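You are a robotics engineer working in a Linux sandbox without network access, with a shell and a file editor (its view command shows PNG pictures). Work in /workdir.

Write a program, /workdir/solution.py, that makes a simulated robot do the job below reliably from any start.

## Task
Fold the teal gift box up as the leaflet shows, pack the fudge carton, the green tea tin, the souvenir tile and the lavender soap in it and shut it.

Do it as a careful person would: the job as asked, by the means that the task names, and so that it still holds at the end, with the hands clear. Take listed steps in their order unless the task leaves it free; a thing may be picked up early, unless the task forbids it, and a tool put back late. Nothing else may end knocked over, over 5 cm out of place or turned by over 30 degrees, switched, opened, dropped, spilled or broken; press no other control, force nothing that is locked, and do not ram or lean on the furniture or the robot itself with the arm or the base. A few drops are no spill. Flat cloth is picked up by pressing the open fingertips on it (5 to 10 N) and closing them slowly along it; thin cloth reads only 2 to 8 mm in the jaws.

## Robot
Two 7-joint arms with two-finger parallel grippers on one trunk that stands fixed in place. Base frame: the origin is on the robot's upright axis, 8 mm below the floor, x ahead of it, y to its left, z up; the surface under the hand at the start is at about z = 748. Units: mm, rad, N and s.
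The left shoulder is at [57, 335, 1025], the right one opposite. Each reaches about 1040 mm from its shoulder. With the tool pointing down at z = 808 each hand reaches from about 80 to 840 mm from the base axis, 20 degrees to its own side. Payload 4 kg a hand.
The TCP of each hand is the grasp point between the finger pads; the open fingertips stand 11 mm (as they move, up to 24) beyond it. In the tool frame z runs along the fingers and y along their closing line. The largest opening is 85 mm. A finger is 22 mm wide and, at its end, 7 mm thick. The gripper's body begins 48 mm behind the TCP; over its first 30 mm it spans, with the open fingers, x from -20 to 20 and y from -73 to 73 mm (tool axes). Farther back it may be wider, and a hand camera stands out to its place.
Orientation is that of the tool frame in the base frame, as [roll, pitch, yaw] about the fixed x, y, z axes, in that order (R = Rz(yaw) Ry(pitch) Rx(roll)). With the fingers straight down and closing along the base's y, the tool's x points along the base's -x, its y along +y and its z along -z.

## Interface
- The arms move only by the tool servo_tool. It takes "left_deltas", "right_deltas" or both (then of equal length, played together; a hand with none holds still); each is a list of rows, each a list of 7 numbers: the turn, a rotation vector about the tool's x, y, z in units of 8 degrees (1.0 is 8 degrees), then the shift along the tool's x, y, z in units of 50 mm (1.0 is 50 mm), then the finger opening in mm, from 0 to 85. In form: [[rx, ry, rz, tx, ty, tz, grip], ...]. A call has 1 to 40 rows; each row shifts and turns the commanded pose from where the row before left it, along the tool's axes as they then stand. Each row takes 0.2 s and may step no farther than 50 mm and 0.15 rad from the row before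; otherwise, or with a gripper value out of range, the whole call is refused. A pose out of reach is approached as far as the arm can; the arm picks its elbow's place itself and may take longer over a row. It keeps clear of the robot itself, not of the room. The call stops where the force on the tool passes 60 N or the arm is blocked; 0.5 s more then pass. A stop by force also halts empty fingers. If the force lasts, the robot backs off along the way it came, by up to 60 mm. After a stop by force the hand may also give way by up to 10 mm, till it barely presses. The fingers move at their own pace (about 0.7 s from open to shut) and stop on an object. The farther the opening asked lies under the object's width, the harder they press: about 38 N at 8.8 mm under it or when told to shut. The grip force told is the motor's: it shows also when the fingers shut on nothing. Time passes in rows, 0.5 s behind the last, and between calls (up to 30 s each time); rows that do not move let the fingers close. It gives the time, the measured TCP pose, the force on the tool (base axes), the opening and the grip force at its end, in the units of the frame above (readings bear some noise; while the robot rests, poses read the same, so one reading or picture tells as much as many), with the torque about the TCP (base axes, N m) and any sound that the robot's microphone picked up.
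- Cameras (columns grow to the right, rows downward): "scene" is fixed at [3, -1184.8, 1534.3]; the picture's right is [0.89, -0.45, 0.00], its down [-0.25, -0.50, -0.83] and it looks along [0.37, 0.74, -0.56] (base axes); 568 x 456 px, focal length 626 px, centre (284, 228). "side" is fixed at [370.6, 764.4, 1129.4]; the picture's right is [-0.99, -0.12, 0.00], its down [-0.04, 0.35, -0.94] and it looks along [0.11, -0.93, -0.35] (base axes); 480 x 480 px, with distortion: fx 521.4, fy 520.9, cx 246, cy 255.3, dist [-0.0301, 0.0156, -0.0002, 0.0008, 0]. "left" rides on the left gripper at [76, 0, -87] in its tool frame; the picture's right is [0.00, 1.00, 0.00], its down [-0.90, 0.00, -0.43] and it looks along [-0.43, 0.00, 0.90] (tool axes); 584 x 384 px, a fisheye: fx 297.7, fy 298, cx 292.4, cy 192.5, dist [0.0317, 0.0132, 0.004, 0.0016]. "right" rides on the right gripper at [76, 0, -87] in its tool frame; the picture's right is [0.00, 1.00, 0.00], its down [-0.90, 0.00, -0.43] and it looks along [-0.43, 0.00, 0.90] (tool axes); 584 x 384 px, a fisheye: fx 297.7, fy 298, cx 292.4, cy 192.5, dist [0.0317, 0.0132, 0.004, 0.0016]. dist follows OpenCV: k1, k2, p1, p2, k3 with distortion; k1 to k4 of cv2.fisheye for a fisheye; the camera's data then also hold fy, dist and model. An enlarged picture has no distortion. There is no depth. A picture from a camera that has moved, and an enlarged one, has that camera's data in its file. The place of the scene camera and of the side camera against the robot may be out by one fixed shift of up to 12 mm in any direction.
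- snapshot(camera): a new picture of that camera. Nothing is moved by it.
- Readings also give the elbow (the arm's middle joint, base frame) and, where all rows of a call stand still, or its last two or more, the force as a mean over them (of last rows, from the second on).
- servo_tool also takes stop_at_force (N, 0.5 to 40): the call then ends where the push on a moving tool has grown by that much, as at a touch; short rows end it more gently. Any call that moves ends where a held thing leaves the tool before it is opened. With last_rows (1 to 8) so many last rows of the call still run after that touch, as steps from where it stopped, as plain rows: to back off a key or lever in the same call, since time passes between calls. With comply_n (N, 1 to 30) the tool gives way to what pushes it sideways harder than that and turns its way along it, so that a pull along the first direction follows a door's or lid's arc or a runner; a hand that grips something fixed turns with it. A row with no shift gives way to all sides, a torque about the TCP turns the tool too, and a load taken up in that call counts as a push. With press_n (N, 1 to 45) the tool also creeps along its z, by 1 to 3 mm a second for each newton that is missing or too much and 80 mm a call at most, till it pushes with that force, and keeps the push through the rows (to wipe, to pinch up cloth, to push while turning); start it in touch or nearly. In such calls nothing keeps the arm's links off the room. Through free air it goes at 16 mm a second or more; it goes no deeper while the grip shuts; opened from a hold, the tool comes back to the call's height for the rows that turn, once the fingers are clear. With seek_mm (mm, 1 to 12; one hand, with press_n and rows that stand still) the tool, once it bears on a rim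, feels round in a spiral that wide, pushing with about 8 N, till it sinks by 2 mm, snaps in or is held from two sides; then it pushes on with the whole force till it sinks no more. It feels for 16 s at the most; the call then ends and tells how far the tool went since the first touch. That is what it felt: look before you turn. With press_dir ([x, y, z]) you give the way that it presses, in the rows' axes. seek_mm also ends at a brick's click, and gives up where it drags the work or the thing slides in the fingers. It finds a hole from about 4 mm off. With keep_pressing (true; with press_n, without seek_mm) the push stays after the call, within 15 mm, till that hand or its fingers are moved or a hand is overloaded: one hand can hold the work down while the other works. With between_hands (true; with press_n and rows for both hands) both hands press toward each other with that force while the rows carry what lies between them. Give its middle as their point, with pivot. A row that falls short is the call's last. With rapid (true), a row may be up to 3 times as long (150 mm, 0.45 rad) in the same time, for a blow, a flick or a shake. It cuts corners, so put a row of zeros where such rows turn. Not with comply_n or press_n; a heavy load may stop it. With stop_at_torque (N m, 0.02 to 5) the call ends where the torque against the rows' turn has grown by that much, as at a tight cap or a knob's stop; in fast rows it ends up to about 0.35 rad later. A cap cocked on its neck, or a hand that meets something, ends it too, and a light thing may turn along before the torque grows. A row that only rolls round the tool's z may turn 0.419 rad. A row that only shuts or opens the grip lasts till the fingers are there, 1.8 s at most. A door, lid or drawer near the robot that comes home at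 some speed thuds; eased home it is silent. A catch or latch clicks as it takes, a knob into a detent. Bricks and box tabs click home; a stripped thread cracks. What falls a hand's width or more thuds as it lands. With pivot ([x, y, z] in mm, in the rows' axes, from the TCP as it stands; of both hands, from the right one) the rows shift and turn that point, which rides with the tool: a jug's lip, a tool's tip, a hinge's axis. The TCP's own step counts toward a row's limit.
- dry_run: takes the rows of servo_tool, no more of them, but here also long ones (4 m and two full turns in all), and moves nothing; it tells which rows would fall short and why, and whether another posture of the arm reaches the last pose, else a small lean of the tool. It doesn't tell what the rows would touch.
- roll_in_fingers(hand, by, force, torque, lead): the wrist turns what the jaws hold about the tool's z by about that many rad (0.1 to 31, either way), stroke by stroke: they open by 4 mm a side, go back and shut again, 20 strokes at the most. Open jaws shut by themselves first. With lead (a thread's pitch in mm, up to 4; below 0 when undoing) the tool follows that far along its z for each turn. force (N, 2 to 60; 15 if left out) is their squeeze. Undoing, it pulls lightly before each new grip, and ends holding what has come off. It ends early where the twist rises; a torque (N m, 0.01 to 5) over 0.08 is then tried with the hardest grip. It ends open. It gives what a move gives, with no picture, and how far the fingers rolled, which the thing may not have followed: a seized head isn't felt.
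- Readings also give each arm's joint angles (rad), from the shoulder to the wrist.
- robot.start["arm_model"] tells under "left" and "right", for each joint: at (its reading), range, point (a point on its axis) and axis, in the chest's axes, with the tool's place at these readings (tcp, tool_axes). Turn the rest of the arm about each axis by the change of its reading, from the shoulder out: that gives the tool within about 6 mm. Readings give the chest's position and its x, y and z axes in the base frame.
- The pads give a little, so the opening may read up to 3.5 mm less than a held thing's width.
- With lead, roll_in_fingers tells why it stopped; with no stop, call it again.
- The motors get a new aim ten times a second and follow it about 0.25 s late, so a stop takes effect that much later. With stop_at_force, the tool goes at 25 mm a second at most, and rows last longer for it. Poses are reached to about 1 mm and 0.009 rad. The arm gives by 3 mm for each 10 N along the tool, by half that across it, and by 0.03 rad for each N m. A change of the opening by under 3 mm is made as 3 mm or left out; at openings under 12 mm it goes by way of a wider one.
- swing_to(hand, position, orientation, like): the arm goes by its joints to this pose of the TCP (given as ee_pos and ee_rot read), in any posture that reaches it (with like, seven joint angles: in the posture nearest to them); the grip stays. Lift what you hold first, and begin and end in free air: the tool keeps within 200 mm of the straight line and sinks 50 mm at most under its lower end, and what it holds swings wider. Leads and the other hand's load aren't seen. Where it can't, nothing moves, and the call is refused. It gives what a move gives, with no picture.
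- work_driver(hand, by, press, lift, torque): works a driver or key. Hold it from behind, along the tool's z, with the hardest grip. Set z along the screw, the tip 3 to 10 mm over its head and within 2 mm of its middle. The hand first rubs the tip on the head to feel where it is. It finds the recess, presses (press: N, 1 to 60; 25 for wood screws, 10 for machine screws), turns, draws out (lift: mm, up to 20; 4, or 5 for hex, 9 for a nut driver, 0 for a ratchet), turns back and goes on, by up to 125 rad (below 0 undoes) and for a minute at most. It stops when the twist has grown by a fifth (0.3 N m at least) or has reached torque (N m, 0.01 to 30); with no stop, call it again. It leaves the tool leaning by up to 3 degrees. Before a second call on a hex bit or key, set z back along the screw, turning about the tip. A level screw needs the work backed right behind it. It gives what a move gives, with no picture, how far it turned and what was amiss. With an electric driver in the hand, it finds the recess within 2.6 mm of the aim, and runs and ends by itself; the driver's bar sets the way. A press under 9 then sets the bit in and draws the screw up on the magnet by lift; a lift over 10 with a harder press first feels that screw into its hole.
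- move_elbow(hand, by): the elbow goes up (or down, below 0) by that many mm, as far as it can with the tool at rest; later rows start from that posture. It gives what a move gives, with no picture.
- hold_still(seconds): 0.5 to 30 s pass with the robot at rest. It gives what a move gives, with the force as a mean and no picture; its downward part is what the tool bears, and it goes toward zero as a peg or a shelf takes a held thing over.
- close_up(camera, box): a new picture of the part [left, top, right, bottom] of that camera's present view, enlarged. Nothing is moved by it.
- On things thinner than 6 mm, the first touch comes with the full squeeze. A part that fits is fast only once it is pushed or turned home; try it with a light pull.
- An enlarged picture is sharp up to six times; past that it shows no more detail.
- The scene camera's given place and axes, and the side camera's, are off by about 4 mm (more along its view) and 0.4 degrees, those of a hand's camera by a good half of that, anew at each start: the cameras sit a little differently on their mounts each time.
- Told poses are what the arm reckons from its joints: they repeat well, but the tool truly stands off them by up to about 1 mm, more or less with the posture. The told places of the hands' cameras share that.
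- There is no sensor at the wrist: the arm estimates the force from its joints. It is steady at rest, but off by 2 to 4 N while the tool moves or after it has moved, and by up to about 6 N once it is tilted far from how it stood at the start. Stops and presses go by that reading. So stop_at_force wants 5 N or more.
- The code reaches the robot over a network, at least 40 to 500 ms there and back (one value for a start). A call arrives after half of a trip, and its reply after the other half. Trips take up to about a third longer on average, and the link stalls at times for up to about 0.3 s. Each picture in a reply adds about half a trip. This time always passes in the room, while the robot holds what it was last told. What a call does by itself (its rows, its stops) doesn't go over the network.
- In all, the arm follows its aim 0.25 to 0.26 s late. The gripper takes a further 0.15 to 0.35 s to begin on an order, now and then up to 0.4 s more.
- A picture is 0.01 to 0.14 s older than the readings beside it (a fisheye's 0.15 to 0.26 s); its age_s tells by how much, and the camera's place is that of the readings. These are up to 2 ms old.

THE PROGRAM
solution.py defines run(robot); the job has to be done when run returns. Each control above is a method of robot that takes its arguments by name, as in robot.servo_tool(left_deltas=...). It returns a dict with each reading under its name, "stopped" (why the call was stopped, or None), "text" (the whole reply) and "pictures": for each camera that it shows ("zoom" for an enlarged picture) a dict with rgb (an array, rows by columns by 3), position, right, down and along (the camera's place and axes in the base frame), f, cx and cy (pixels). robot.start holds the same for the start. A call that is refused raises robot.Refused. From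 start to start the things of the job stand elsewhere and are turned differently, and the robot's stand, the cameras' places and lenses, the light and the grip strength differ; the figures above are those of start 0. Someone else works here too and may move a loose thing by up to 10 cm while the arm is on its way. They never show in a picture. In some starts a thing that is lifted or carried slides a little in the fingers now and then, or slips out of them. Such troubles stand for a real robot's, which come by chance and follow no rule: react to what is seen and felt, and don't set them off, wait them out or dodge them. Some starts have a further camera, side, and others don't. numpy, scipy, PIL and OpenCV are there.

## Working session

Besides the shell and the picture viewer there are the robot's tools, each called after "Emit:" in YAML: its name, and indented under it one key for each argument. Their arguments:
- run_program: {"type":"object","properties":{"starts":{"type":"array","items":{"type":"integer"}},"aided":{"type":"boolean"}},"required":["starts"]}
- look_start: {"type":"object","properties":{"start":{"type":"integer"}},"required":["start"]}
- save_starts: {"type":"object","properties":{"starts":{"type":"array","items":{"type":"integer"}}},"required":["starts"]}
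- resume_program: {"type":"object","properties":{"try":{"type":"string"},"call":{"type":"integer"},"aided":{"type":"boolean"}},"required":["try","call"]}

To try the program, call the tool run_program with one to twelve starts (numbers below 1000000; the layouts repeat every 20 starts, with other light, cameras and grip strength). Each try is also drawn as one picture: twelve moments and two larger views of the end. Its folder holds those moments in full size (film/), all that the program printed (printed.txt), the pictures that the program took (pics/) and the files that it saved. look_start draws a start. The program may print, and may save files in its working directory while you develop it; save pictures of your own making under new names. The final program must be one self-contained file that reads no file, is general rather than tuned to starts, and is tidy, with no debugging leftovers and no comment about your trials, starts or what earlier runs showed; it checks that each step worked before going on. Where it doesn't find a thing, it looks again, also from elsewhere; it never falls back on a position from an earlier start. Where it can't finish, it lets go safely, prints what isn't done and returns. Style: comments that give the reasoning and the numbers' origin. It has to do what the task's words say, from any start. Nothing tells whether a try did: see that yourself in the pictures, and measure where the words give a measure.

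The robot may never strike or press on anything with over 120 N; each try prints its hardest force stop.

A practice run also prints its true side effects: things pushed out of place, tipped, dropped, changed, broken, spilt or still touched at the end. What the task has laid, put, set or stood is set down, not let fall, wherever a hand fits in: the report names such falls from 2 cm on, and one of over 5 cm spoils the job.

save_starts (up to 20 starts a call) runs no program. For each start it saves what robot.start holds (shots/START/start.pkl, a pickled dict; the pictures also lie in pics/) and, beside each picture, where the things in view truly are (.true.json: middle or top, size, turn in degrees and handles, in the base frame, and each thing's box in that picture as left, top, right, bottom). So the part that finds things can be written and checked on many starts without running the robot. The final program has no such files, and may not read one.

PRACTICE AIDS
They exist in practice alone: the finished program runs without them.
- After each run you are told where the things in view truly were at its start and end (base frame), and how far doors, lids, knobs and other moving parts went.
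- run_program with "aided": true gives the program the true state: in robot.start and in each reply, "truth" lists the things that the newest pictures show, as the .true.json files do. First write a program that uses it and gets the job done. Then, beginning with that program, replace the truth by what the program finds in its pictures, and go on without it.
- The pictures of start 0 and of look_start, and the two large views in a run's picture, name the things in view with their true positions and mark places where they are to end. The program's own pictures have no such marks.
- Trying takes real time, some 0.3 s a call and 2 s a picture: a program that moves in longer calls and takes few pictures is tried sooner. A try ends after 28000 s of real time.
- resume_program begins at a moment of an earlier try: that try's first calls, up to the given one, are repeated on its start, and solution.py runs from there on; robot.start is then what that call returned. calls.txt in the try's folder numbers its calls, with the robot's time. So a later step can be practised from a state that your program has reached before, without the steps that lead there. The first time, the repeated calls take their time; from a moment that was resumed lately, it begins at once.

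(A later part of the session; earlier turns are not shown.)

Emit:
run_program:
  starts: [11,12,5,10,14,4]
  aided: true

```text
start 11: the program ran to its end; ended at 293 s after 153 calls; force stops 0; side effects: gr box front is still touched; gr box inner is still touched; picture: runs/028_start11/film.png
truly, at the start (base frame, mm): teal gift box middle [467.0, 40.0, 740.0], turned -178.0 degrees; fudge carton middle [498.0, 310.0, 749.0], turned -111.0 degrees; teal gift box inside top [467.0, 38.0, 742.0], turned -178.0 degrees; green tea tin middle [289.0, 285.0, 749.0], turned -66.0 degrees; souvenir tile middle [628.0, 226.0, 747.0], turned 78.0 degrees; lavender soap middle [474.0, -396.0, 749.0], turned 43.0 degrees; teal gift box inner wall middle [460.0, 215.0, 740.0], turned to -0.0 degrees (shut 90.0, open 0.0); teal gift box wall top middle [461.0, 185.0, 740.0], turned to -0.0 degrees (shut 90.0, open 0.0); teal gift box front wall middle [462.0, 154.0, 740.0], turned to -0.0 degrees (shut 90.0, open 0.0); teal gift box lid middle [476.0, -184.0, 740.0], turned to 0.0 degrees (shut 90.0, open 0.0); teal gift box back wall middle [472.0, -75.0, 740.0], turned to -0.0 degrees (shut 90.0, open 0.0); teal gift box right lid wing middle [368.0, -192.0, 740.0], turned to 0.0 degrees (shut 90.0, open 0.0); teal gift box right back ear middle [353.0, -78.0, 740.0], turned to 0.0 degrees (shut 90.0, open 0.0); teal gift box left front ear middle [581.0, 157.0, 740.0], turned to -0.0 degrees (shut 90.0, open 0.0); teal gift box right front ear middle [343.0, 147.0, 740.0], turned to -0.0 degrees (shut 90.0, open 0.0); teal gift box left lid wing middle [585.0, -183.0, 740.0], turned to 0.0 degrees (shut 90.0, open 0.0)
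truly, at the end (base frame, mm): teal gift box middle [456.0, 29.0, 740.0], turned -179.0 degrees; fudge carton middle [490.0, 340.0, 749.0], turned -111.0 degrees; teal gift box inside top [456.0, 28.0, 742.0], turned -179.0 degrees; green tea tin middle [289.0, 285.0, 749.0], turned -66.0 degrees; souvenir tile middle [656.0, 265.0, 747.0], turned 78.0 degrees; lavender soap middle [474.0, -396.0, 749.0], turned 43.0 degrees; teal gift box inner wall middle [455.0, 110.0, 769.0], turned to 96.1 degrees (shut 90.0, open 0.0); teal gift box front wall middle [455.0, 116.0, 768.0], turned to 89.6 degrees (shut 90.0, open 0.0); teal gift box wall top middle [455.0, 113.0, 796.0], turned to 84.4 degrees (shut 90.0, open 0.0); teal gift box right front ear middle [393.0, 112.0, 768.0], turned to 89.6 degrees (shut 90.0, open 0.0); teal gift box left front ear middle [517.0, 114.0, 768.0], turned to 89.6 degrees (shut 90.0, open 0.0); teal gift box right side middle [365.0, 28.0, 768.0], turned to 90.0 degrees (shut 90.0, open 0.0); teal gift box left side middle [548.0, 31.0, 768.0], turned to 89.4 degrees (shut 90.0, open 0.0); teal gift box back wall middle [458.0, -85.0, 740.0], turned to 0.0 degrees (shut 90.0, open 0.0); teal gift box left back ear middle [556.0, -81.0, 768.0], turned to -12.7 degrees (shut 90.0, open 0.0); teal gift box right back ear middle [356.0, -83.0, 768.0], turned to -20.8 degrees (shut 90.0, open 0.0)
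truly, parts that move: teal gift box inner wall turns from 90 (shut) to 0 (open) degrees: -0 at the start, -3.4 to 104.9 on the way, 96.1 at the end; teal gift box wall top turns from 90 (shut) to 0 (open) degrees: -0 at the start, -0 to 97.9 on the way, 84.4 at the end; teal gift box front wall turns from 90 (shut) to 0 (open) degrees: -0 at the start, -0 to 90.5 on the way, 89.6 at the end; teal gift box lid turns from 90 (shut) to 0 (open) degrees: 0 at the start, -0.2 to 0 on the way, -0 at the end; teal gift box back wall turns from 90 (shut) to 0 (open) degrees: -0 at the start, -0 to 1.9 on the way, 0 at the end; teal gift box right lid wing turns from 90 (shut) to 0 (open) degrees: 0 at the start, 0 to 0.1 on the way, 0.1 at the end; teal gift box right back ear turns from 90 (shut) to 0 (open) degrees: 0 at the start, -43.7 to 0.1 on the way, -20.8 at the end; teal gift box left front ear turns from 90 (shut) to 0 (open) degrees: -0 at the start, -27.9 to 147.5 on the way, 89.6 at the end

start 12: the program ran to its end; ended at 70 s after 56 calls; force stops 0; side effects: none; picture: runs/028_start12/film.png
truly, at the start (base frame, mm): teal gift box middle [474.0, -175.0, 749.0], turned 2.0 degrees; fudge carton middle [409.0, 312.0, 757.0], turned -58.0 degrees; teal gift box inside top [474.0, -173.0, 750.0], turned 2.0 degrees; green tea tin middle [503.0, 257.0, 758.0], turned 42.0 degrees; souvenir tile middle [705.0, 146.0, 755.0], turned -58.0 degrees; lavender soap middle [308.0, -404.0, 757.0], turned 135.0 degrees; teal gift box lid flap middle [460.0, 153.0, 749.0], turned to 0.0 degrees (shut 90.0, open 0.0); teal gift box front wall middle [479.0, -289.0, 749.0], turned to -0.0 degrees (shut 90.0, open 0.0); teal gift box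 wall top middle [480.0, -320.0, 749.0], turned to -0.0 degrees (shut 90.0, open 0.0); teal gift box inner wall middle [482.0, -350.0, 749.0], turned to -0.0 degrees (shut 90.0, open 0.0); teal gift box left front ear middle [360.0, -292.0, 749.0], turned to -0.0 degrees (shut 90.0, open 0.0); teal gift box lid middle [464.0, 49.0, 749.0], turned to 0.0 degrees (shut 90.0, open 0.0); teal gift box right front ear middle [598.0, -282.0, 749.0], turned to -0.0 degrees (shut 90.0, open 0.0); teal gift box right lid wing middle [573.0, 57.0, 749.0], turned to 0.0 degrees (shut 90.0, open 0.0); teal gift box left side middle [355.0, -180.0, 749.0], turned to 0.0 degrees (shut 90.0, open 0.0); teal gift box right side middle [593.0, -169.0, 749.0], turned to 0.0 degrees (shut 90.0, open 0.0)
truly, at the end (base frame, mm): teal gift box middle [474.0, -175.0, 749.0], turned 2.0 degrees; fudge carton middle [410.0, 313.0, 757.0], turned -58.0 degrees; teal gift box inside top [474.0, -173.0, 750.0], turned 2.0 degrees; green tea tin middle [503.0, 257.0, 758.0], turned 42.0 degrees; souvenir tile middle [705.0, 146.0, 755.0], turned -58.0 degrees; lavender soap middle [308.0, -404.0, 757.0], turned 135.0 degrees; teal gift box lid flap middle [460.0, 153.0, 749.0], turned to 0.0 degrees (shut 90.0, open 0.0); teal gift box lid middle [464.0, 49.0, 749.0], turned to 0.0 degrees (shut 90.0, open 0.0); teal gift box left lid wing middle [356.0, 47.0, 749.0], turned to 0.0 degrees (shut 90.0, open 0.0); teal gift box front wall middle [479.0, -289.0, 749.0], turned to -0.0 degrees (shut 90.0, open 0.0); teal gift box wall top middle [480.0, -320.0, 749.0], turned to -0.0 degrees (shut 90.0, open 0.0); teal gift box right lid wing middle [573.0, 57.0, 749.0], turned to 0.0 degrees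 (shut 90.0, open 0.0); teal gift box right front ear middle [598.0, -282.0, 749.0], turned to -0.0 degrees (shut 90.0, open 0.0); teal gift box inner wall middle [482.0, -350.0, 749.0], turned to -0.0 degrees (shut 90.0, open 0.0); teal gift box right side middle [593.0, -169.0, 749.0], turned to 0.0 degrees (shut 90.0, open 0.0); gift box leaflet middle [734.0, -167.0, 880.0], turned -91.0 degrees
truly, parts that move: teal gift box lid flap turns from 90 (shut) to 0 (open) degrees: 0 at the start, 0 to 0 on the way, 0 at the end; teal gift box front wall turns from 90 (shut) to 0 (open) degrees: -0 at the start, -0 to -0 on the way, -0 at the end; teal gift box wall top turns from 90 (shut) to 0 (open) degrees: -0 at the start, -0 to -0 on the way, -0 at the end; teal gift box inner wall turns from 90 (shut) to 0 (open) degrees: -0 at the start, -0 to -0 on the way, -0 at the end; teal gift box left front ear turns from 90 (shut) to 0 (open) degrees: -0 at the start, -0 to -0 on the way, -0 at the end; teal gift box lid turns from 90 (shut) to 0 (open) degrees: 0 at the start, 0 to 0 on the way, 0 at the end; teal gift box right front ear turns from 90 (shut) to 0 (open) degrees: -0 at the start, -0 to -0 on the way, -0 at the end; teal gift box right lid wing turns from 90 (shut) to 0 (open) degrees: 0 at the start, 0 to 0 on the way, 0 at the end

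start 5: the program ran to its end; ended at 130 s after 82 calls; force stops 0; side effects: none; picture: runs/028_start5/film.png
truly, at the start (base frame, mm): teal gift box middle [638.0, 63.0, 737.0], turned 166.0 degrees; fudge carton middle [548.0, 337.0, 745.0], turned 169.0 degrees; teal gift box inside top [638.0, 61.0, 738.0], turned 166.0 degrees; green tea tin middle [824.0, 244.0, 746.0], turned 151.0 degrees; souvenir tile middle [464.0, 245.0, 743.0], turned 33.0 degrees; lavender soap middle [701.0, -334.0, 745.0], turned -48.0 degrees; teal gift box right lid wing middle [479.0, -132.0, 737.0], turned to 0.0 degrees (shut 90.0, open 0.0); teal gift box lid middle [586.0, -154.0, 737.0], turned to 0.0 degrees (shut 90.0, open 0.0); teal gift box lid flap middle [561.0, -256.0, 737.0], turned to 0.0 degrees (shut 90.0, open 0.0); teal gift box right back ear middle [496.0, -18.0, 737.0], turned to 0.0 degrees (shut 90.0, open 0.0); teal gift box back wall middle [611.0, -48.0, 737.0], turned to -0.0 degrees (shut 90.0, open 0.0); teal gift box left lid wing middle [690.0, -183.0, 737.0], turned to 0.0 degrees (shut 90.0, open 0.0); teal gift box left back ear middle [727.0, -75.0, 737.0], turned to 0.0 degrees (shut 90.0, open 0.0); teal gift box right side middle [523.0, 91.0, 737.0], turned to 0.0 degrees (shut 90.0, open 0.0); teal gift box right front ear middle [549.0, 200.0, 737.0], turned to -0.0 degrees (shut 90.0, open 0.0); teal gift box left side middle [754.0, 35.0, 737.0], turned to 0.0 degrees (shut 90.0, open 0.0)
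truly, at the end (base frame, mm): teal gift box middle [520.0, 42.0, 737.0], turned 179.0 degrees; fudge carton middle [548.0, 337.0, 745.0], turned 169.0 degrees; teal gift box inside top [520.0, 41.0, 738.0], turned 179.0 degrees; green tea tin middle [716.0, 341.0, 746.0], turned 151.0 degrees; souvenir tile middle [431.0, 370.0, 743.0], turned 34.0 degrees; lavender soap middle [701.0, -334.0, 745.0], turned -48.0 degrees; teal gift box lid middle [518.0, -181.0, 737.0], turned to 0.0 degrees (shut 90.0, open 0.0); teal gift box right lid wing middle [409.0, -183.0, 737.0], turned to 0.0 degrees (shut 90.0, open 0.0); teal gift box front wall middle [521.0, 157.0, 737.0], turned to 0.0 degrees (shut 90.0, open 0.0); teal gift box right front ear middle [402.0, 156.0, 737.0], turned to 0.0 degrees (shut 90.0, open 0.0); teal gift box right side middle [401.0, 44.0, 737.0], turned to 0.0 degrees (shut 90.0, open 0.0); teal gift box back wall middle [519.0, -72.0, 737.0], turned to -0.0 degrees (shut 90.0, open 0.0); teal gift box wall top middle [521.0, 188.0, 737.0], turned to -0.0 degrees (shut 90.0, open 0.0); teal gift box inner wall middle [521.0, 218.0, 737.0], turned to -0.0 degrees (shut 90.0, open 0.0); teal gift box right back ear middle [400.0, -69.0, 737.0], turned to 0.0 degrees (shut 90.0, open 0.0); teal gift box lid flap middle [517.0, -285.0, 737.0], turned to 0.0 degrees (shut 90.0, open 0.0)
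truly, parts that move: teal gift box right lid wing turns from 90 (shut) to 0 (open) degrees: 0 at the start, 0 to 0 on the way, 0 at the end; teal gift box lid turns from 90 (shut) to 0 (open) degrees: 0 at the start, 0 to 0 on the way, 0 at the end; teal gift box lid flap turns from 90 (shut) to 0 (open) degrees: 0 at the start, 0 to 0 on the way, 0 at the end; teal gift box right back ear turns from 90 (shut) to 0 (open) degrees: 0 at the start, 0 to 0 on the way, 0 at the end; teal gift box back wall turns from 90 (shut) to 0 (open) degrees: -0 at the start, -0 to -0 on the way, -0 at the end; teal gift box left lid wing turns from 90 (shut) to 0 (open) degrees: 0 at the start, 0 to 0 on the way, 0 at the end; teal gift box left back ear turns from 90 (shut) to 0 (open) degrees: 0 at the start, 0 to 0 on the way, 0 at the end; teal gift box right side turns from 90 (shut) to 0 (open) degrees: 0 at the start, 0 to 0 on the way, 0 at the end

start 10: the program ran to its end; ended at 77 s after 41 calls; force stops 0; side effects: none; picture: runs/028_start10/film.png
truly, at the start (base frame, mm): teal gift box middle [472.0, 142.0, 749.0], turned -176.0 degrees; fudge carton middle [545.0, 396.0, 757.0], turned -164.0 degrees; teal gift box inside top [472.0, 141.0, 750.0], turned -176.0 degrees; green tea tin middle [381.0, 403.0, 758.0], turned -12.0 degrees; souvenir tile middle [698.0, 368.0, 755.0], turned -12.0 degrees; lavender soap middle [510.0, -394.0, 757.0], turned 87.0 degrees; teal gift box lid middle [488.0, -80.0, 749.0], turned to 0.0 degrees (shut 90.0, open 0.0); teal gift box right lid wing middle [380.0, -92.0, 749.0], turned to 0.0 degrees (shut 90.0, open 0.0); teal gift box back wall middle [480.0, 28.0, 749.0], turned to -0.0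 degrees (shut 90.0, open 0.0); teal gift box lid flap middle [496.0, -185.0, 749.0], turned to 0.0 degrees (shut 90.0, open 0.0); teal gift box right back ear middle [361.0, 21.0, 749.0], turned to 0.0 degrees (shut 90.0, open 0.0); teal gift box inner wall middle [459.0, 317.0, 749.0], turned to -0.0 degrees (shut 90.0, open 0.0); teal gift box left lid wing middle [597.0, -76.0, 749.0], turned to 0.0 degrees (shut 90.0, open 0.0); teal gift box wall top middle [461.0, 287.0, 749.0], turned to -0.0 degrees (shut 90.0, open 0.0); teal gift box left back ear middle [599.0, 39.0, 749.0], turned to 0.0 degrees (shut 90.0, open 0.0); teal gift box front wall middle [464.0, 256.0, 749.0], turned to -0.0 degrees (shut 90.0, open 0.0)
truly, at the end (base frame, mm): teal gift box middle [472.0, 142.0, 749.0], turned -176.0 degrees; fudge carton middle [545.0, 394.0, 757.0], turned -164.0 degrees; teal gift box inside top [472.0, 141.0, 750.0], turned -176.0 degrees; green tea tin middle [381.0, 403.0, 758.0], turned -12.0 degrees; souvenir tile middle [698.0, 368.0, 755.0], turned -12.0 degrees; lavender soap middle [510.0, -394.0, 757.0], turned 87.0 degrees; teal gift box inner wall middle [459.0, 317.0, 749.0], turned to -0.0 degrees (shut 90.0, open 0.0); teal gift box wall top middle [461.0, 287.0, 749.0], turned to -0.0 degrees (shut 90.0, open 0.0); teal gift box left front ear middle [582.0, 263.0, 749.0], turned to -0.0 degrees (shut 90.0, open 0.0); teal gift box front wall middle [464.0, 256.0, 749.0], turned to -0.0 degrees (shut 90.0, open 0.0); teal gift box left side middle [591.0, 151.0, 749.0], turned to 0.0 degrees (shut 90.0, open 0.0); teal gift box right front ear middle [345.0, 246.0, 749.0], turned to -0.0 degrees (shut 90.0, open 0.0); teal gift box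 lid flap middle [496.0, -185.0, 749.0], turned to 0.0 degrees (shut 90.0, open 0.0); teal gift box right side middle [353.0, 134.0, 749.0], turned to 0.0 degrees (shut 90.0, open 0.0); teal gift box lid middle [488.0, -80.0, 749.0], turned to 0.0 degrees (shut 90.0, open 0.0); teal gift box left lid wing middle [597.0, -76.0, 749.0], turned to 0.0 degrees (shut 90.0, open 0.0)
truly, parts that move: teal gift box lid turns from 90 (shut) to 0 (open) degrees: 0 at the start, 0 to 0 on the way, 0 at the end; teal gift box right lid wing turns from 90 (shut) to 0 (open) degrees: 0 at the start, 0 to 0 on the way, 0 at the end; teal gift box back wall turns from 90 (shut) to 0 (open) degrees: -0 at the start, -0 to -0 on the way, -0 at the end; teal gift box lid flap turns from 90 (shut) to 0 (open) degrees: 0 at the start, 0 to 0 on the way, 0 at the end; teal gift box right back ear turns from 90 (shut) to 0 (open) degrees: 0 at the start, 0 to 0 on the way, 0 at the end; teal gift box inner wall turns from 90 (shut) to 0 (open) degrees: -0 at the start, -0 to -0 on the way, -0 at the end; teal gift box left lid wing turns from 90 (shut) to 0 (open) degrees: 0 at the start, 0 to 0 on the way, 0 at the end; teal gift box wall top turns from 90 (shut) to 0 (open) degrees: -0 at the start, -0 to -0 on the way, -0 at the end

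start 14: the program ran to its end; ended at 331 s after 136 calls; force stops 0; side effects: gr box front is still touched; gr box inner is still touched; picture: runs/028_start14/film.png
truly, at the start (base frame, mm): teal gift box middle [502.0, 91.0, 738.0], turned -172.0 degrees; fudge carton middle [403.0, 400.0, 747.0], turned -157.0 degrees; teal gift box inside top [502.0, 89.0, 740.0], turned -172.0 degrees; green tea tin middle [716.0, 328.0, 747.0], turned 24.0 degrees; souvenir tile middle [363.0, 250.0, 745.0], turned 101.0 degrees; lavender soap middle [436.0, -417.0, 747.0], turned 169.0 degrees; teal gift box lid middle [533.0, -130.0, 738.0], turned to 0.0 degrees (shut 90.0, open 0.0); teal gift box back wall middle [518.0, -22.0, 738.0], turned to -0.0 degrees (shut 90.0, open 0.0); teal gift box right lid wing middle [426.0, -149.0, 738.0], turned to 0.0 degrees (shut 90.0, open 0.0); teal gift box left lid wing middle [641.0, -118.0, 738.0], turned to 0.0 degrees (shut 90.0, open 0.0); teal gift box lid flap middle [548.0, -233.0, 738.0], turned to 0.0 degrees (shut 90.0, open 0.0); teal gift box right back ear middle [400.0, -37.0, 738.0], turned to 0.0 degrees (shut 90.0, open 0.0); teal gift box left back ear middle [636.0, -4.0, 738.0], turned to 0.0 degrees (shut 90.0, open 0.0); gift box leaflet middle [808.0, -43.0, 870.0], turned -87.0 degrees; teal gift box inner wall middle [478.0, 265.0, 738.0], turned to -0.0 degrees (shut 90.0, open 0.0); teal gift box right side middle [384.0, 74.0, 738.0], turned to 0.0 degrees (shut 90.0, open 0.0)
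truly, at the end (base frame, mm): teal gift box middle [491.0, 68.0, 739.0], turned -179.0 degrees; fudge carton middle [403.0, 400.0, 747.0], turned -157.0 degrees; teal gift box inside top [491.0, 67.0, 740.0], turned -179.0 degrees; green tea tin middle [716.0, 328.0, 747.0], turned 24.0 degrees; souvenir tile middle [535.0, 385.0, 745.0], turned 101.0 degrees; lavender soap middle [436.0, -417.0, 747.0], turned 169.0 degrees; teal gift box inner wall middle [490.0, 148.0, 767.0], turned to 96.0 degrees (shut 90.0, open 0.0); teal gift box front wall middle [489.0, 155.0, 766.0], turned to 89.8 degrees (shut 90.0, open 0.0); teal gift box wall top middle [490.0, 152.0, 794.0], turned to 84.5 degrees (shut 90.0, open 0.0); teal gift box right front ear middle [427.0, 150.0, 766.0], turned to 89.6 degrees (shut 90.0, open 0.0); teal gift box left front ear middle [552.0, 153.0, 766.0], turned to 89.6 degrees (shut 90.0, open 0.0); teal gift box right side middle [400.0, 66.0, 766.0], turned to 89.9 degrees (shut 90.0, open 0.0); teal gift box left side middle [583.0, 70.0, 766.0], turned to 89.8 degrees (shut 90.0, open 0.0); teal gift box back wall middle [493.0, -46.0, 739.0], turned to 0.0 degrees (shut 90.0, open 0.0); teal gift box left back ear middle [592.0, -41.0, 766.0], turned to -14.3 degrees (shut 90.0, open 0.0); teal gift box right back ear middle [392.0, -45.0, 766.0], turned to -19.8 degrees (shut 90.0, open 0.0)
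truly, parts that move: teal gift box lid turns from 90 (shut) to 0 (open) degrees: 0 at the start, -0.1 to 0 on the way, -0 at the end; teal gift box back wall turns from 90 (shut) to 0 (open) degrees: -0 at the start, -0 to 1.5 on the way, 0 at the end; teal gift box right lid wing turns from 90 (shut) to 0 (open) degrees: 0 at the start, 0 to 0 on the way, 0 at the end; teal gift box left lid wing turns from 90 (shut) to 0 (open) degrees: 0 at the start, 0 to 0 on the way, 0 at the end; teal gift box lid flap turns from 90 (shut) to 0 (open) degrees: 0 at the start, 0 to 0 on the way, 0 at the end; teal gift box right back ear turns from 90 (shut) to 0 (open) degrees: 0 at the start, -42.1 to 0 on the way, -19.8 at the end; teal gift box left back ear turns from 90 (shut) to 0 (open) degrees: 0 at the start, -31.6 to 0 on the way, -14.3 at the end; teal gift box inner wall turns from 90 (shut) to 0 (open) degrees: -0 at the start, -3.1 to 109.3 on the way, 96 at the end

start 4: the program ran to its end; ended at 125 s after 62 calls; force stops 0; side effects: none; picture: runs/028_start4/film.png
truly, at the start (base frame, mm): teal gift box middle [549.0, 108.0, 749.0], turned 162.0 degrees; fudge carton middle [406.0, 390.0, 758.0], turned 155.0 degrees; teal gift box inside top [548.0, 107.0, 751.0], turned 162.0 degrees; green tea tin middle [692.0, 314.0, 758.0], turned 50.0 degrees; souvenir tile middle [679.0, 450.0, 756.0], turned 108.0 degrees; lavender soap middle [597.0, -300.0, 758.0], turned -178.0 degrees; teal gift box right lid wing middle [375.0, -73.0, 749.0], turned to 0.0 degrees (shut 90.0, open 0.0); teal gift box right back ear middle [401.0, 39.0, 749.0], turned to 0.0 degrees (shut 90.0, open 0.0); teal gift box right front ear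 middle [471.0, 252.0, 749.0], turned to -0.0 degrees (shut 90.0, open 0.0); teal gift box lid middle [479.0, -104.0, 749.0], turned to 0.0 degrees (shut 90.0, open 0.0); teal gift box inner wall middle [604.0, 275.0, 749.0], turned to -0.0 degrees (shut 90.0, open 0.0); teal gift box back wall middle [513.0, 0.0, 749.0], turned to -0.0 degrees (shut 90.0, open 0.0); teal gift box wall top middle [595.0, 246.0, 749.0], turned to -0.0 degrees (shut 90.0, open 0.0); teal gift box lid flap middle [446.0, -203.0, 749.0], turned to 0.0 degrees (shut 90.0, open 0.0); teal gift box front wall middle [585.0, 217.0, 749.0], turned to -0.0 degrees (shut 90.0, open 0.0); teal gift box right side middle [436.0, 146.0, 749.0], turned to 0.0 degrees (shut 90.0, open 0.0)
truly, at the end (base frame, mm): teal gift box middle [519.0, 101.0, 749.0], turned -179.0 degrees; fudge carton middle [406.0, 390.0, 758.0], turned 155.0 degrees; teal gift box inside top [519.0, 99.0, 751.0], turned -179.0 degrees; green tea tin middle [566.0, 430.0, 758.0], turned 50.0 degrees; souvenir tile middle [679.0, 450.0, 756.0], turned 108.0 degrees; lavender soap middle [597.0, -300.0, 758.0], turned -178.0 degrees; teal gift box lid middle [523.0, -122.0, 749.0], turned to 0.0 degrees (shut 90.0, open 0.0); teal gift box front wall middle [517.0, 215.0, 749.0], turned to 0.0 degrees (shut 90.0, open 0.0); teal gift box right lid wing middle [414.0, -127.0, 749.0], turned to 0.1 degrees (shut 90.0, open 0.0); teal gift box right front ear middle [398.0, 212.0, 749.0], turned to 0.0 degrees (shut 90.0, open 0.0); teal gift box wall top middle [517.0, 246.0, 749.0], turned to -0.0 degrees (shut 90.0, open 0.0); teal gift box back wall middle [521.0, -13.0, 749.0], turned to -0.0 degrees (shut 90.0, open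 0.0); teal gift box right side middle [400.0, 99.0, 749.0], turned to 0.0 degrees (shut 90.0, open 0.0); teal gift box inner wall middle [516.0, 277.0, 749.0], turned to -0.0 degrees (shut 90.0, open 0.0); teal gift box lid flap middle [524.0, -226.0, 749.0], turned to 0.0 degrees (shut 90.0, open 0.0); teal gift box right back ear middle [402.0, -13.0, 749.0], turned to 0.0 degrees (shut 90.0, open 0.0)
truly, parts that move: teal gift box right lid wing turns from 90 (shut) to 0 (open) degrees: 0 at the start, 0 to 0.1 on the way, 0.1 at the end; teal gift box right back ear turns from 90 (shut) to 0 (open) degrees: 0 at the start, 0 to 0 on the way, 0 at the end; teal gift box right front ear turns from 90 (shut) to 0 (open) degrees: -0 at the start, -0 to -0 on the way, 0 at the end; teal gift box lid turns from 90 (shut) to 0 (open) degrees: 0 at the start, 0 to 0 on the way, 0 at the end; teal gift box inner wall turns from 90 (shut) to 0 (open) degrees: -0 at the start, -0 to -0 on the way, -0 at the end; teal gift box back wall turns from 90 (shut) to 0 (open) degrees: -0 at the start, -0 to -0 on the way, -0 at the end; teal gift box wall top turns from 90 (shut) to 0 (open) degrees: -0 at the start, -0 to -0 on the way, -0 at the end; teal gift box lid flap turns from 90 (shut) to 0 (open) degrees: 0 at the start, 0 to 0 on the way, 0 at the end
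```

```bash
cd /workdir; for s in 12 10; do echo "### $s"; tail -22 runs/028_start$s/log.txt | cut -c1-190; done; for s in 5 4; do echo "### $s"; grep -E 'FIT|FAIL|slide' runs/028_start$s/log.txt | cut -c1-200 | head -14; done
```

```text
### 12
#34 48s take:1133 l 45,490,10 g0,0,0 F0,-2,1 w58.0 | true(0,-1,0 -0.4°)
#35 49s take:1134 l 45,491,58 g0,0,1 F0,-1,-1 w58.0 | true(0,-1,0 -0.4°)
#36 50s take:1117 l 45,490,137 g0,0,0 F0,-1,0 w85.2 | true(0,-1,0 -0.4°)
  SEE fudge carton r130 0.82 [408.7 313.4 746.9] true [ 0.3 -0.4  0.1]
#38 52s take:1122 l 45,490,48 g0,0,1 F0,-1,0 w85.2 | true(0,-1,0 -0.4°)
  SEE fudge carton r30 0.72 [408.4 313.7 746.9] true [ 0.6 -0.7  0.1]
#40 53s take:1127 l 45,490,40 g0,0,0 F0,-1,0 w58.0 | true(0,-1,0 -0.4°)
#41 55s take:1128 l 46,490,10 g0,0,0 F-1,-2,1 w58.0 | true(0,-1,0 -0.4°)
#42 56s take:1130 l 46,490,7 g0,0,0 F-1,-2,1 w41.2 | true(0,-1,0 -0.4°)
#43 58s take:1133 l 46,490,10 g0,0,0 F-1,-2,1 w58.0 | true(0,-1,0 -0.4°)
#44 59s take:1134 l 46,490,58 g0,-1,1 F0,-1,-1 w58.0 | true(0,-1,0 -0.4°)
#45 60s take:1117 l 46,490,138 g0,0,1 F0,-1,-1 w85.2 | true(0,-1,0 -0.4°)
  SEE fudge carton r130 0.82 [408.7 313.  746.9] true [ 0.3 -1.   0.1]
#47 62s take:1122 l 45,490,47 g0,0,0 F0,-1,1 w85.2 | true(0,-1,0 -0.4°)
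  SEE fudge carton r30 0.72 [408.5 313.8 746.9] true [ 0.5 -1.8  0.1]
#49 64s take:1127 l 45,490,40 g-1,0,0 F0,-1,0 w58.0 | true(0,-1,0 -0.4°)
#50 66s take:1128 l 45,491,11 g0,0,1 F0,-2,2 w58.0 | true(0,-1,0 -0.4°)
#51 67s take:1130 l 45,490,8 g0,0,1 F0,-1,2 w41.2 | true(0,-1,0 -0.4°)
#52 68s take:1133 l 45,490,11 g0,0,1 F0,-1,2 w58.0 | true(0,-1,0 -0.4°)
#53 69s take:1134 l 46,491,58 g0,0,1 F1,0,-1 w58.0 | true(0,-1,0 -0.4°)
FAILED laying the blank ready the fudge carton could not be picked up
 [-0.033, 0.463, -0.098, 2.138, 0.084, 0.546, 0.885] [0.194, 0.344, -0.005, 1.438, 0.0, 1.358, -0.199]
### 10
#19 47s take:1130 l -93,-247,7 g0,0,0 F1,0,0 w41.7 | true(-1,0,-1 -0.3°)
#20 49s take:1133 l -93,-247,10 g0,0,0 F1,1,0 w58.5 | true(-1,0,-1 -0.3°)
#21 50s take:1134 l -93,-247,57 g0,0,0 F1,0,1 w58.5 | true(-1,0,-1 -0.3°)
#22 52s take:1117 l -93,-247,137 g0,0,0 F0,0,1 w85.1 | true(-1,0,-1 -0.3°)
  SEE fudge carton r130 0.83 [545.2 393.8 747.5] true [-0.2  0.2 -0.5]
#24 55s take:1122 l -92,-246,47 g0,0,0 F2,0,1 w85.1 | true(-1,0,-1 -0.3°)
  SEE fudge carton r30 0.65 [545.3 393.7 747.5] true [-0.3  0.3 -0.5]
#26 58s take:1117 l -92,-246,137 g0,0,0 F2,0,1 w85.1 | true(-1,0,-1 -0.3°)
  SEE fudge carton r130 0.83 [545.  394.1 747.5] true [ 0.  -0.1 -0.5]
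#28 60s take:1122 l -92,-246,46 g0,0,-1 F1,0,-1 w85.1 | true(-1,0,-1 -0.3°)
  SEE fudge carton r30 0.66 [545.3 393.4 747.5] true [-0.3  0.6 -0.5]
#30 63s take:1117 l -92,-246,137 g0,0,0 F1,1,0 w85.1 | true(-1,0,-1 -0.3°)
  SEE fudge carton r130 0.82 [544.9 393.8 747.5] true [ 0.1  0.2 -0.5]
#32 66s take:1122 l -92,-246,47 g0,0,-1 F1,1,-1 w85.1 | true(-1,0,-1 -0.3°)
  SEE fudge carton r30 0.67 [545.3 393.5 747.5] true [-0.3  0.5 -0.5]
#34 68s take:1127 l -92,-246,39 g1,0,-1 F1,1,0 w58.0 | true(-1,0,-1 -0.3°)
#35 70s take:1128 l -93,-246,10 g0,0,0 F2,1,0 w58.5 | true(-1,0,-1 -0.3°)
#36 72s take:1130 l -92,-246,7 g0,-1,0 F2,0,0 w41.7 | true(-1,0,-1 -0.3°)
#37 74s take:1133 l -92,-246,10 g0,-1,0 F2,0,-1 w58.5 | true(-1,0,-1 -0.3°)
#38 75s take:1134 l -92,-245,57 g0,1,0 F0,0,0 w58.5 | true(-1,0,-1 -0.3°)
FAILED laying the blank ready the fudge carton could not be picked up
 [-0.065, 0.675, 0.103, 1.67, -0.087, 0.798, -0.073] [0.202, 0.346, 0.005, 1.435, -0.002, 1.363, -0.199]
### 5
  FIT #8 survey:735 n=546 x=638.2 y=61.9 h=-103.8 z=734.5 true(1,-1,1 -0.2°)  [ 3.9 -0.9  0.7  0.1 -0.2 -0. ] [ 0.8  2.  -0.4  0.1 -0.1  0. ]
  FIT #43 measure_blank:781 n=299 x=638.7 y=62.7 h=-103.7 true(1,-0,1 -0.3°) 
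#44 66s slide:791 l 0,-40,20 g0,0,0 F1,0,-1 w0.0 r 1,230,19 g1,0,-1 F-1,0,0 w0.0 | true(1,0,1 -0.3°)
#45 68s slide:793 l 0,-40,3 g0,0,7 F4,-3,10 w0.0 r 1,230,3 g1,0,7 F4,3,17 w0.0 | true(1,0,1 -0.3°)
#46 73s slide:802 l -4,-39,3 g-4,1,6 F-3,-2,8 w0.0 r -4,228,3 g-3,-2,6 F-4,0,10 w0.0 | true(-36,-2,0 -7.0°)
#47 74s slide:803 l 0,-40,41 g0,0,1 F1,-1,-1 w0.0 r 1,231,40 g1,1,0 F0,1,0 w0.0 | true(-35,-3,0 -7.0°)
  FIT #53 measure_blank:781 n=485 x=535.5 y=44.5 h=-92.9 true(0,-0,0 -0.1°)  [ 4.8 -0.7  1.   0.1 -0.2 -0. ] [ 1.2  1.1 -1.2 -0.  -0.2  0.1]
  FIT #56 measure_blank:781 n=299 x=535.3 y=44.9 h=-92.8 true(0,-0,0 -0.2°) 
#57 91s slide:791 l 0,-40,20 g0,0,0 F1,-1,0 w0.0 r 1,231,19 g1,1,-1 F1,0,1 w0.0 | true(0,0,0 -0.2°)
#58 93s slide:793 l 0,-40,3 g0,0,7 F3,-3,13 w0.0 r 1,231,3 g1,1,7 F5,3,18 w0.0 | true(0,0,0 -0.2°)
#59 95s slide:802 l -5,-39,3 g-5,1,6 F-3,-2,8 w0.0 r -3,229,3 g-2,-1,6 F-3,-1,14 w0.0 | true(-22,-1,0 -5.0°)
#60 96s slide:803 l 0,-40,40 g0,0,0 F0,-1,-1 w0.0 r 1,231,39 g1,1,-1 F0,1,0 w0.0 | true(-21,-2,0 -5.0°)
  FIT #66 measure_blank:781 n=456 x=521.0 y=42.0 h=-90.6 true(0,-1,0 -0.4°)  [ 4.4 -0.9  0.9  0.  -0.1 -0. ] [ 1.7  1.1 -1.1 -0.  -0.3  0.2]
  FIT #69 measure_blank:781 n=262 x=520.9 y=41.8 h=-90.6 true(-0,-1,0 -0.4°) 
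### 4
  FIT #8 survey:735 n=610 x=548.8 y=107.4 h=-108.3 z=747.4 true(-0,-1,1 0.3°)  [ 2.  -0.1 -1.4 -0.2 -0.1  0.1] [ 3.   1.7  2.1 -0.  -0.2  0.1]
  FIT #23 measure_blank:781 n=316 x=548.7 y=107.6 h=-108.4 true(-0,-0,1 0.4°) 
#24 55s slide:791 l 0,-39,19 g0,1,-1 F0,1,1 w0.0 r 0,230,19 g0,0,-1 F0,0,1 w0.0 | true(0,0,1 0.4°)
#25 57s slide:793 l 0,-39,3 g0,1,7 F3,1,13 w0.0 r 0,230,2 g0,0,6 F2,3,16 w0.0 | true(0,0,1 0.4°)
#26 61s slide:802 l -6,-40,3 g-5,0,6 F-7,1,10 w0.0 r 2,228,3 g2,-2,6 F6,-2,13 w0.0 | true(-20,-2,1 -9.0°)
#27 62s slide:803 l 0,-40,40 g0,0,0 F-1,2,-1 w0.0 r 0,230,41 g0,0,1 F-1,1,0 w0.0 | true(-20,-2,1 -9.0°)
  FIT #33 measure_blank:781 n=688 x=529.3 y=102.0 h=-95.3 true(-1,-1,1 0.3°)  [ 1.4 -0.  -1.  -0.1 -0.   0.1] [ 2.7  1.4  2.4 -0.  -0.2  0.2]
  FIT #36 measure_blank:781 n=364 x=529.3 y=102.0 h=-95.3 true(-1,-1,1 0.3°) 
#37 80s slide:791 l 0,-39,19 g0,1,-1 F-2,1,-1 w0.0 r 0,231,19 g0,1,-1 F0,0,1 w0.0 | true(-1,-1,1 0.3°)
#38 82s slide:793 l 0,-39,3 g0,1,7 F3,0,14 w0.0 r 0,230,3 g0,0,7 F3,2,15 w0.0 | true(-1,-1,1 0.3°)
#39 84s slide:802 l -6,-40,4 g-5,0,7 F-6,0,7 w0.0 r 2,229,3 g2,-1,6 F7,-2,14 w0.0 | true(-12,-1,1 -5.0°)
#40 86s slide:803 l 1,-39,40 g0,1,0 F-1,1,-1 w0.0 r 0,231,39 g0,1,-1 F-1,2,0 w0.0 | true(-12,-1,1 -5.0°)
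  FIT #46 measure_blank:781 n=709 x=521.9 y=101.6 h=-90.8 true(-0,-0,1 -0.2°)  [ 1.6  0.1 -1.1 -0.1 -0.   0.1] [ 2.7  1.2  2.5 -0.1 -0.2  0.2]
  FIT #49 measure_blank:781 n=361 x=521.9 y=101.7 h=-90.8 true(-0,-0,1 -0.2°) 
```

View /workdir/runs/028_start5/film.png

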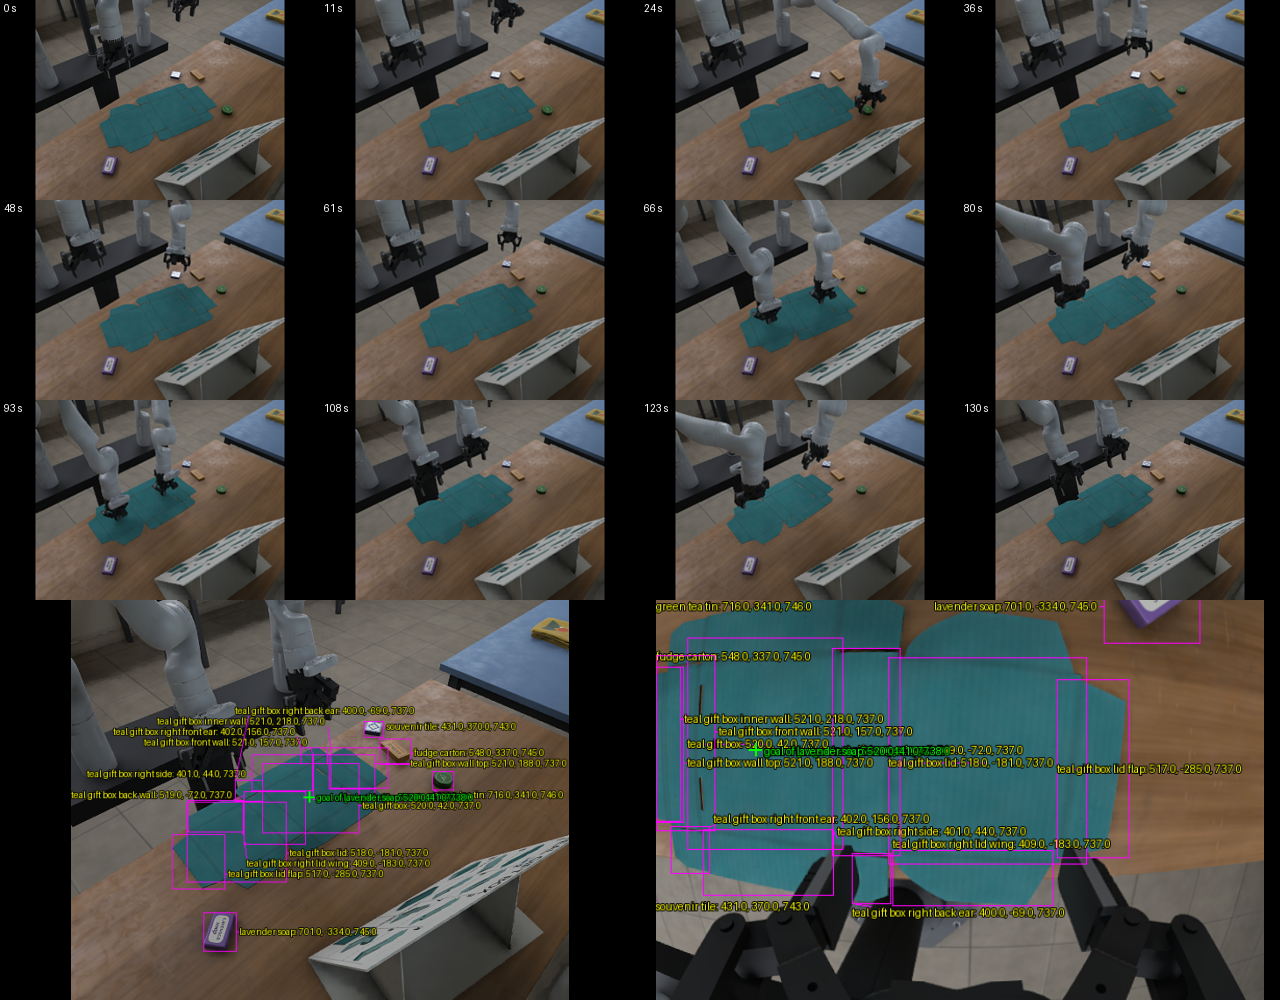

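```bash
cd /workdir && tail -8 runs/028_start5/log.txt | cut -c1-200; tail -8 runs/028_start4/log.txt | cut -c1-200; sed -n 40,44p runs/028_start12/calls.txt | cut -c1-300; grep slide runs/028_start1[14]/log.txt | cut -c1-200
```

```text
#71 114s slide:793 l 1,-40,3 g1,0,7 F4,-4,14 w0.0 r 1,231,3 g1,1,7 F5,2,16 w0.0 | true(0,-1,0 -0.4°)
#72 116s slide:802 l -5,-39,3 g-4,1,6 F-4,-1,8 w0.0 r -2,229,3 g-2,-1,6 F0,0,14 w0.0 | true(-21,-2,0 -5.0°)
#73 117s slide:803 l 0,-40,40 g0,0,0 F1,-1,-1 w0.0 r 1,231,39 g1,1,-1 F0,0,1 w0.0 | true(-20,-1,0 -5.0°)
#74 123s measure_blank:776 l -28,-110,155 g0,0,0 F0,-1,0 w85.2 r -28,241,154 g0,1,-2 F2,0,-2 w85.2 | true(-20,-1,0 -5.0°)
#77 129s measure_blank:776 l 28,-70,156 g0,0,0 F1,-2,0 w85.2 r 29,201,155 g1,1,0 F-2,0,1 w85.2 | true(-20,-1,0 -5.0°)
  FIT #79 measure_blank:781 n=462 x=520.1 y=41.9 h=-90.5 true(0,-0,0 -0.5°)  [ 4.4 -1.1  1.1  0.  -0.1 -0. ] [ 1.6  1.3 -1.1 -0.  -0.3  0.2]
FAILED laying the blank ready the blank does not slide
 [0.489, 0.412, -0.159, 1.904, 0.375, 0.665, -0.979] [0.185, 0.396, -0.328, 1.957, 0.403, 0.602, -0.716]
#51 106s slide:793 l 0,-40,3 g0,0,7 F3,-1,16 w0.0 r 0,231,3 g0,1,7 F2,1,16 w0.0 | true(0,0,1 -0.2°)
#52 108s slide:802 l -5,-39,3 g-5,1,6 F-7,-1,10 w0.0 r 2,230,3 g1,0,6 F6,1,14 w0.0 | true(-9,0,1 -3.0°)
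#53 110s slide:803 l 0,-40,40 g0,0,0 F-1,1,-2 w0.0 r 0,232,40 g0,2,0 F1,0,0 w0.0 | true(-9,0,1 -3.0°)
#54 116s measure_blank:776 l -28,-110,155 g0,0,-1 F-1,2,0 w84.8 r -28,241,156 g0,1,0 F-1,0,1 w85.2 | true(-9,0,1 -3.0°)
#57 122s measure_blank:776 l 28,-69,155 g0,1,-1 F-2,1,-3 w84.8 r 27,201,155 g-1,1,-1 F1,1,1 w85.2 | true(-9,0,1 -3.0°)
  FIT #59 measure_blank:781 n=706 x=519.0 y=100.6 h=-89.3 true(-0,-0,1 0.3°)  [ 1.7 -0.1 -1.1 -0.1 -0.1  0.2] [ 2.9  1.   2.5 -0.1 -0.2  0.2]
FAILED laying the blank ready the blank does not slide
 [0.318, 0.349, -0.188, 1.962, 0.34, 0.635, -0.812] [0.284, 0.457, -0.379, 1.815, 0.457, 0.721, -0.859]
40 53.4 s servo_tool
41 55.0 s servo_tool
42 56.4 s servo_tool
43 57.7 s servo_tool
44 58.7 s servo_tool
runs/028_start11/log.txt:#54 72s slide:791 l 0,-40,20 g0,0,0 F-1,0,1 w0.0 r 0,231,20 g0,1,0 F0,0,0 w0.0 | true(1,-1,1 -0.5°)
runs/028_start11/log.txt:#55 74s slide:793 l 0,-40,3 g0,0,7 F2,-2,14 w0.0 r -1,230,4 g-1,0,8 F3,1,17 w0.0 | true(1,-1,1 -0.5°)
runs/028_start11/log.txt:#56 77s slide:802 l -5,-41,3 g-4,-1,6 F-4,-4,12 w0.0 r -6,227,3 g-6,-2,6 F-7,-3,12 w0.0 | true(-7,-5,0 0.0°)
runs/028_start11/log.txt:#57 78s slide:803 l 0,-40,40 g0,0,0 F0,-1,0 w0.0 r 0,230,41 g0,0,1 F-1,1,0 w0.0 | true(-6,-4,0 0.0°)
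runs/028_start14/log.txt:#24 58s slide:791 l 0,-40,20 g0,0,0 F1,1,3 w0.0 r 0,230,20 g0,0,0 F0,-1,0 w0.0 | true(1,-1,1 0.2°)
runs/028_start14/log.txt:#25 61s slide:793 l -1,-40,4 g-1,0,8 F5,-3,19 w0.0 r 0,230,4 g0,0,8 F4,1,15 w0.0 | true(1,-1,1 0.2°)
runs/028_start14/log.txt:#26 64s slide:802 l -4,-42,3 g-4,-2,6 F-1,-4,12 w0.0 r -5,228,3 g-5,-2,6 F-5,-2,9 w0.0 | true(-5,-7,0 2.0°)
runs/028_start14/log.txt:#27 66s slide:803 l 0,-40,40 g0,0,0 F0,0,-2 w0.0 r 0,230,40 g0,0,0 F1,0,-1 w0.0 | true(-4,-6,0 2.0°)
runs/028_start14/log.txt:#37 84s slide:791 l 0,-40,20 g0,0,0 F2,0,0 w0.0 r 0,230,19 g0,0,-1 F-1,-1,0 w0.0 | true(1,-1,0 -0.2°)
runs/028_start14/log.txt:#38 87s slide:793 l -1,-40,3 g-1,0,7 F5,-1,16 w0.0 r 0,230,3 g0,0,7 F4,-2,14 w0.0 | true(1,-1,0 -0.2°)
runs/028_start14/log.txt:#39 89s slide:802 l -3,-42,3 g-3,-2,6 F0,-3,13 w0.0 r -5,228,3 g-5,-1,6 F-4,-3,10 w0.0 | true(-3,-3,0 1.0°)
runs/028_start14/log.txt:#40 90s slide:803 l 0,-40,39 g0,0,-1 F0,1,0 w0.0 r 0,231,40 g0,1,0 F-1,1,-1 w0.0 | true(-2,-2,0 1.0°)
```

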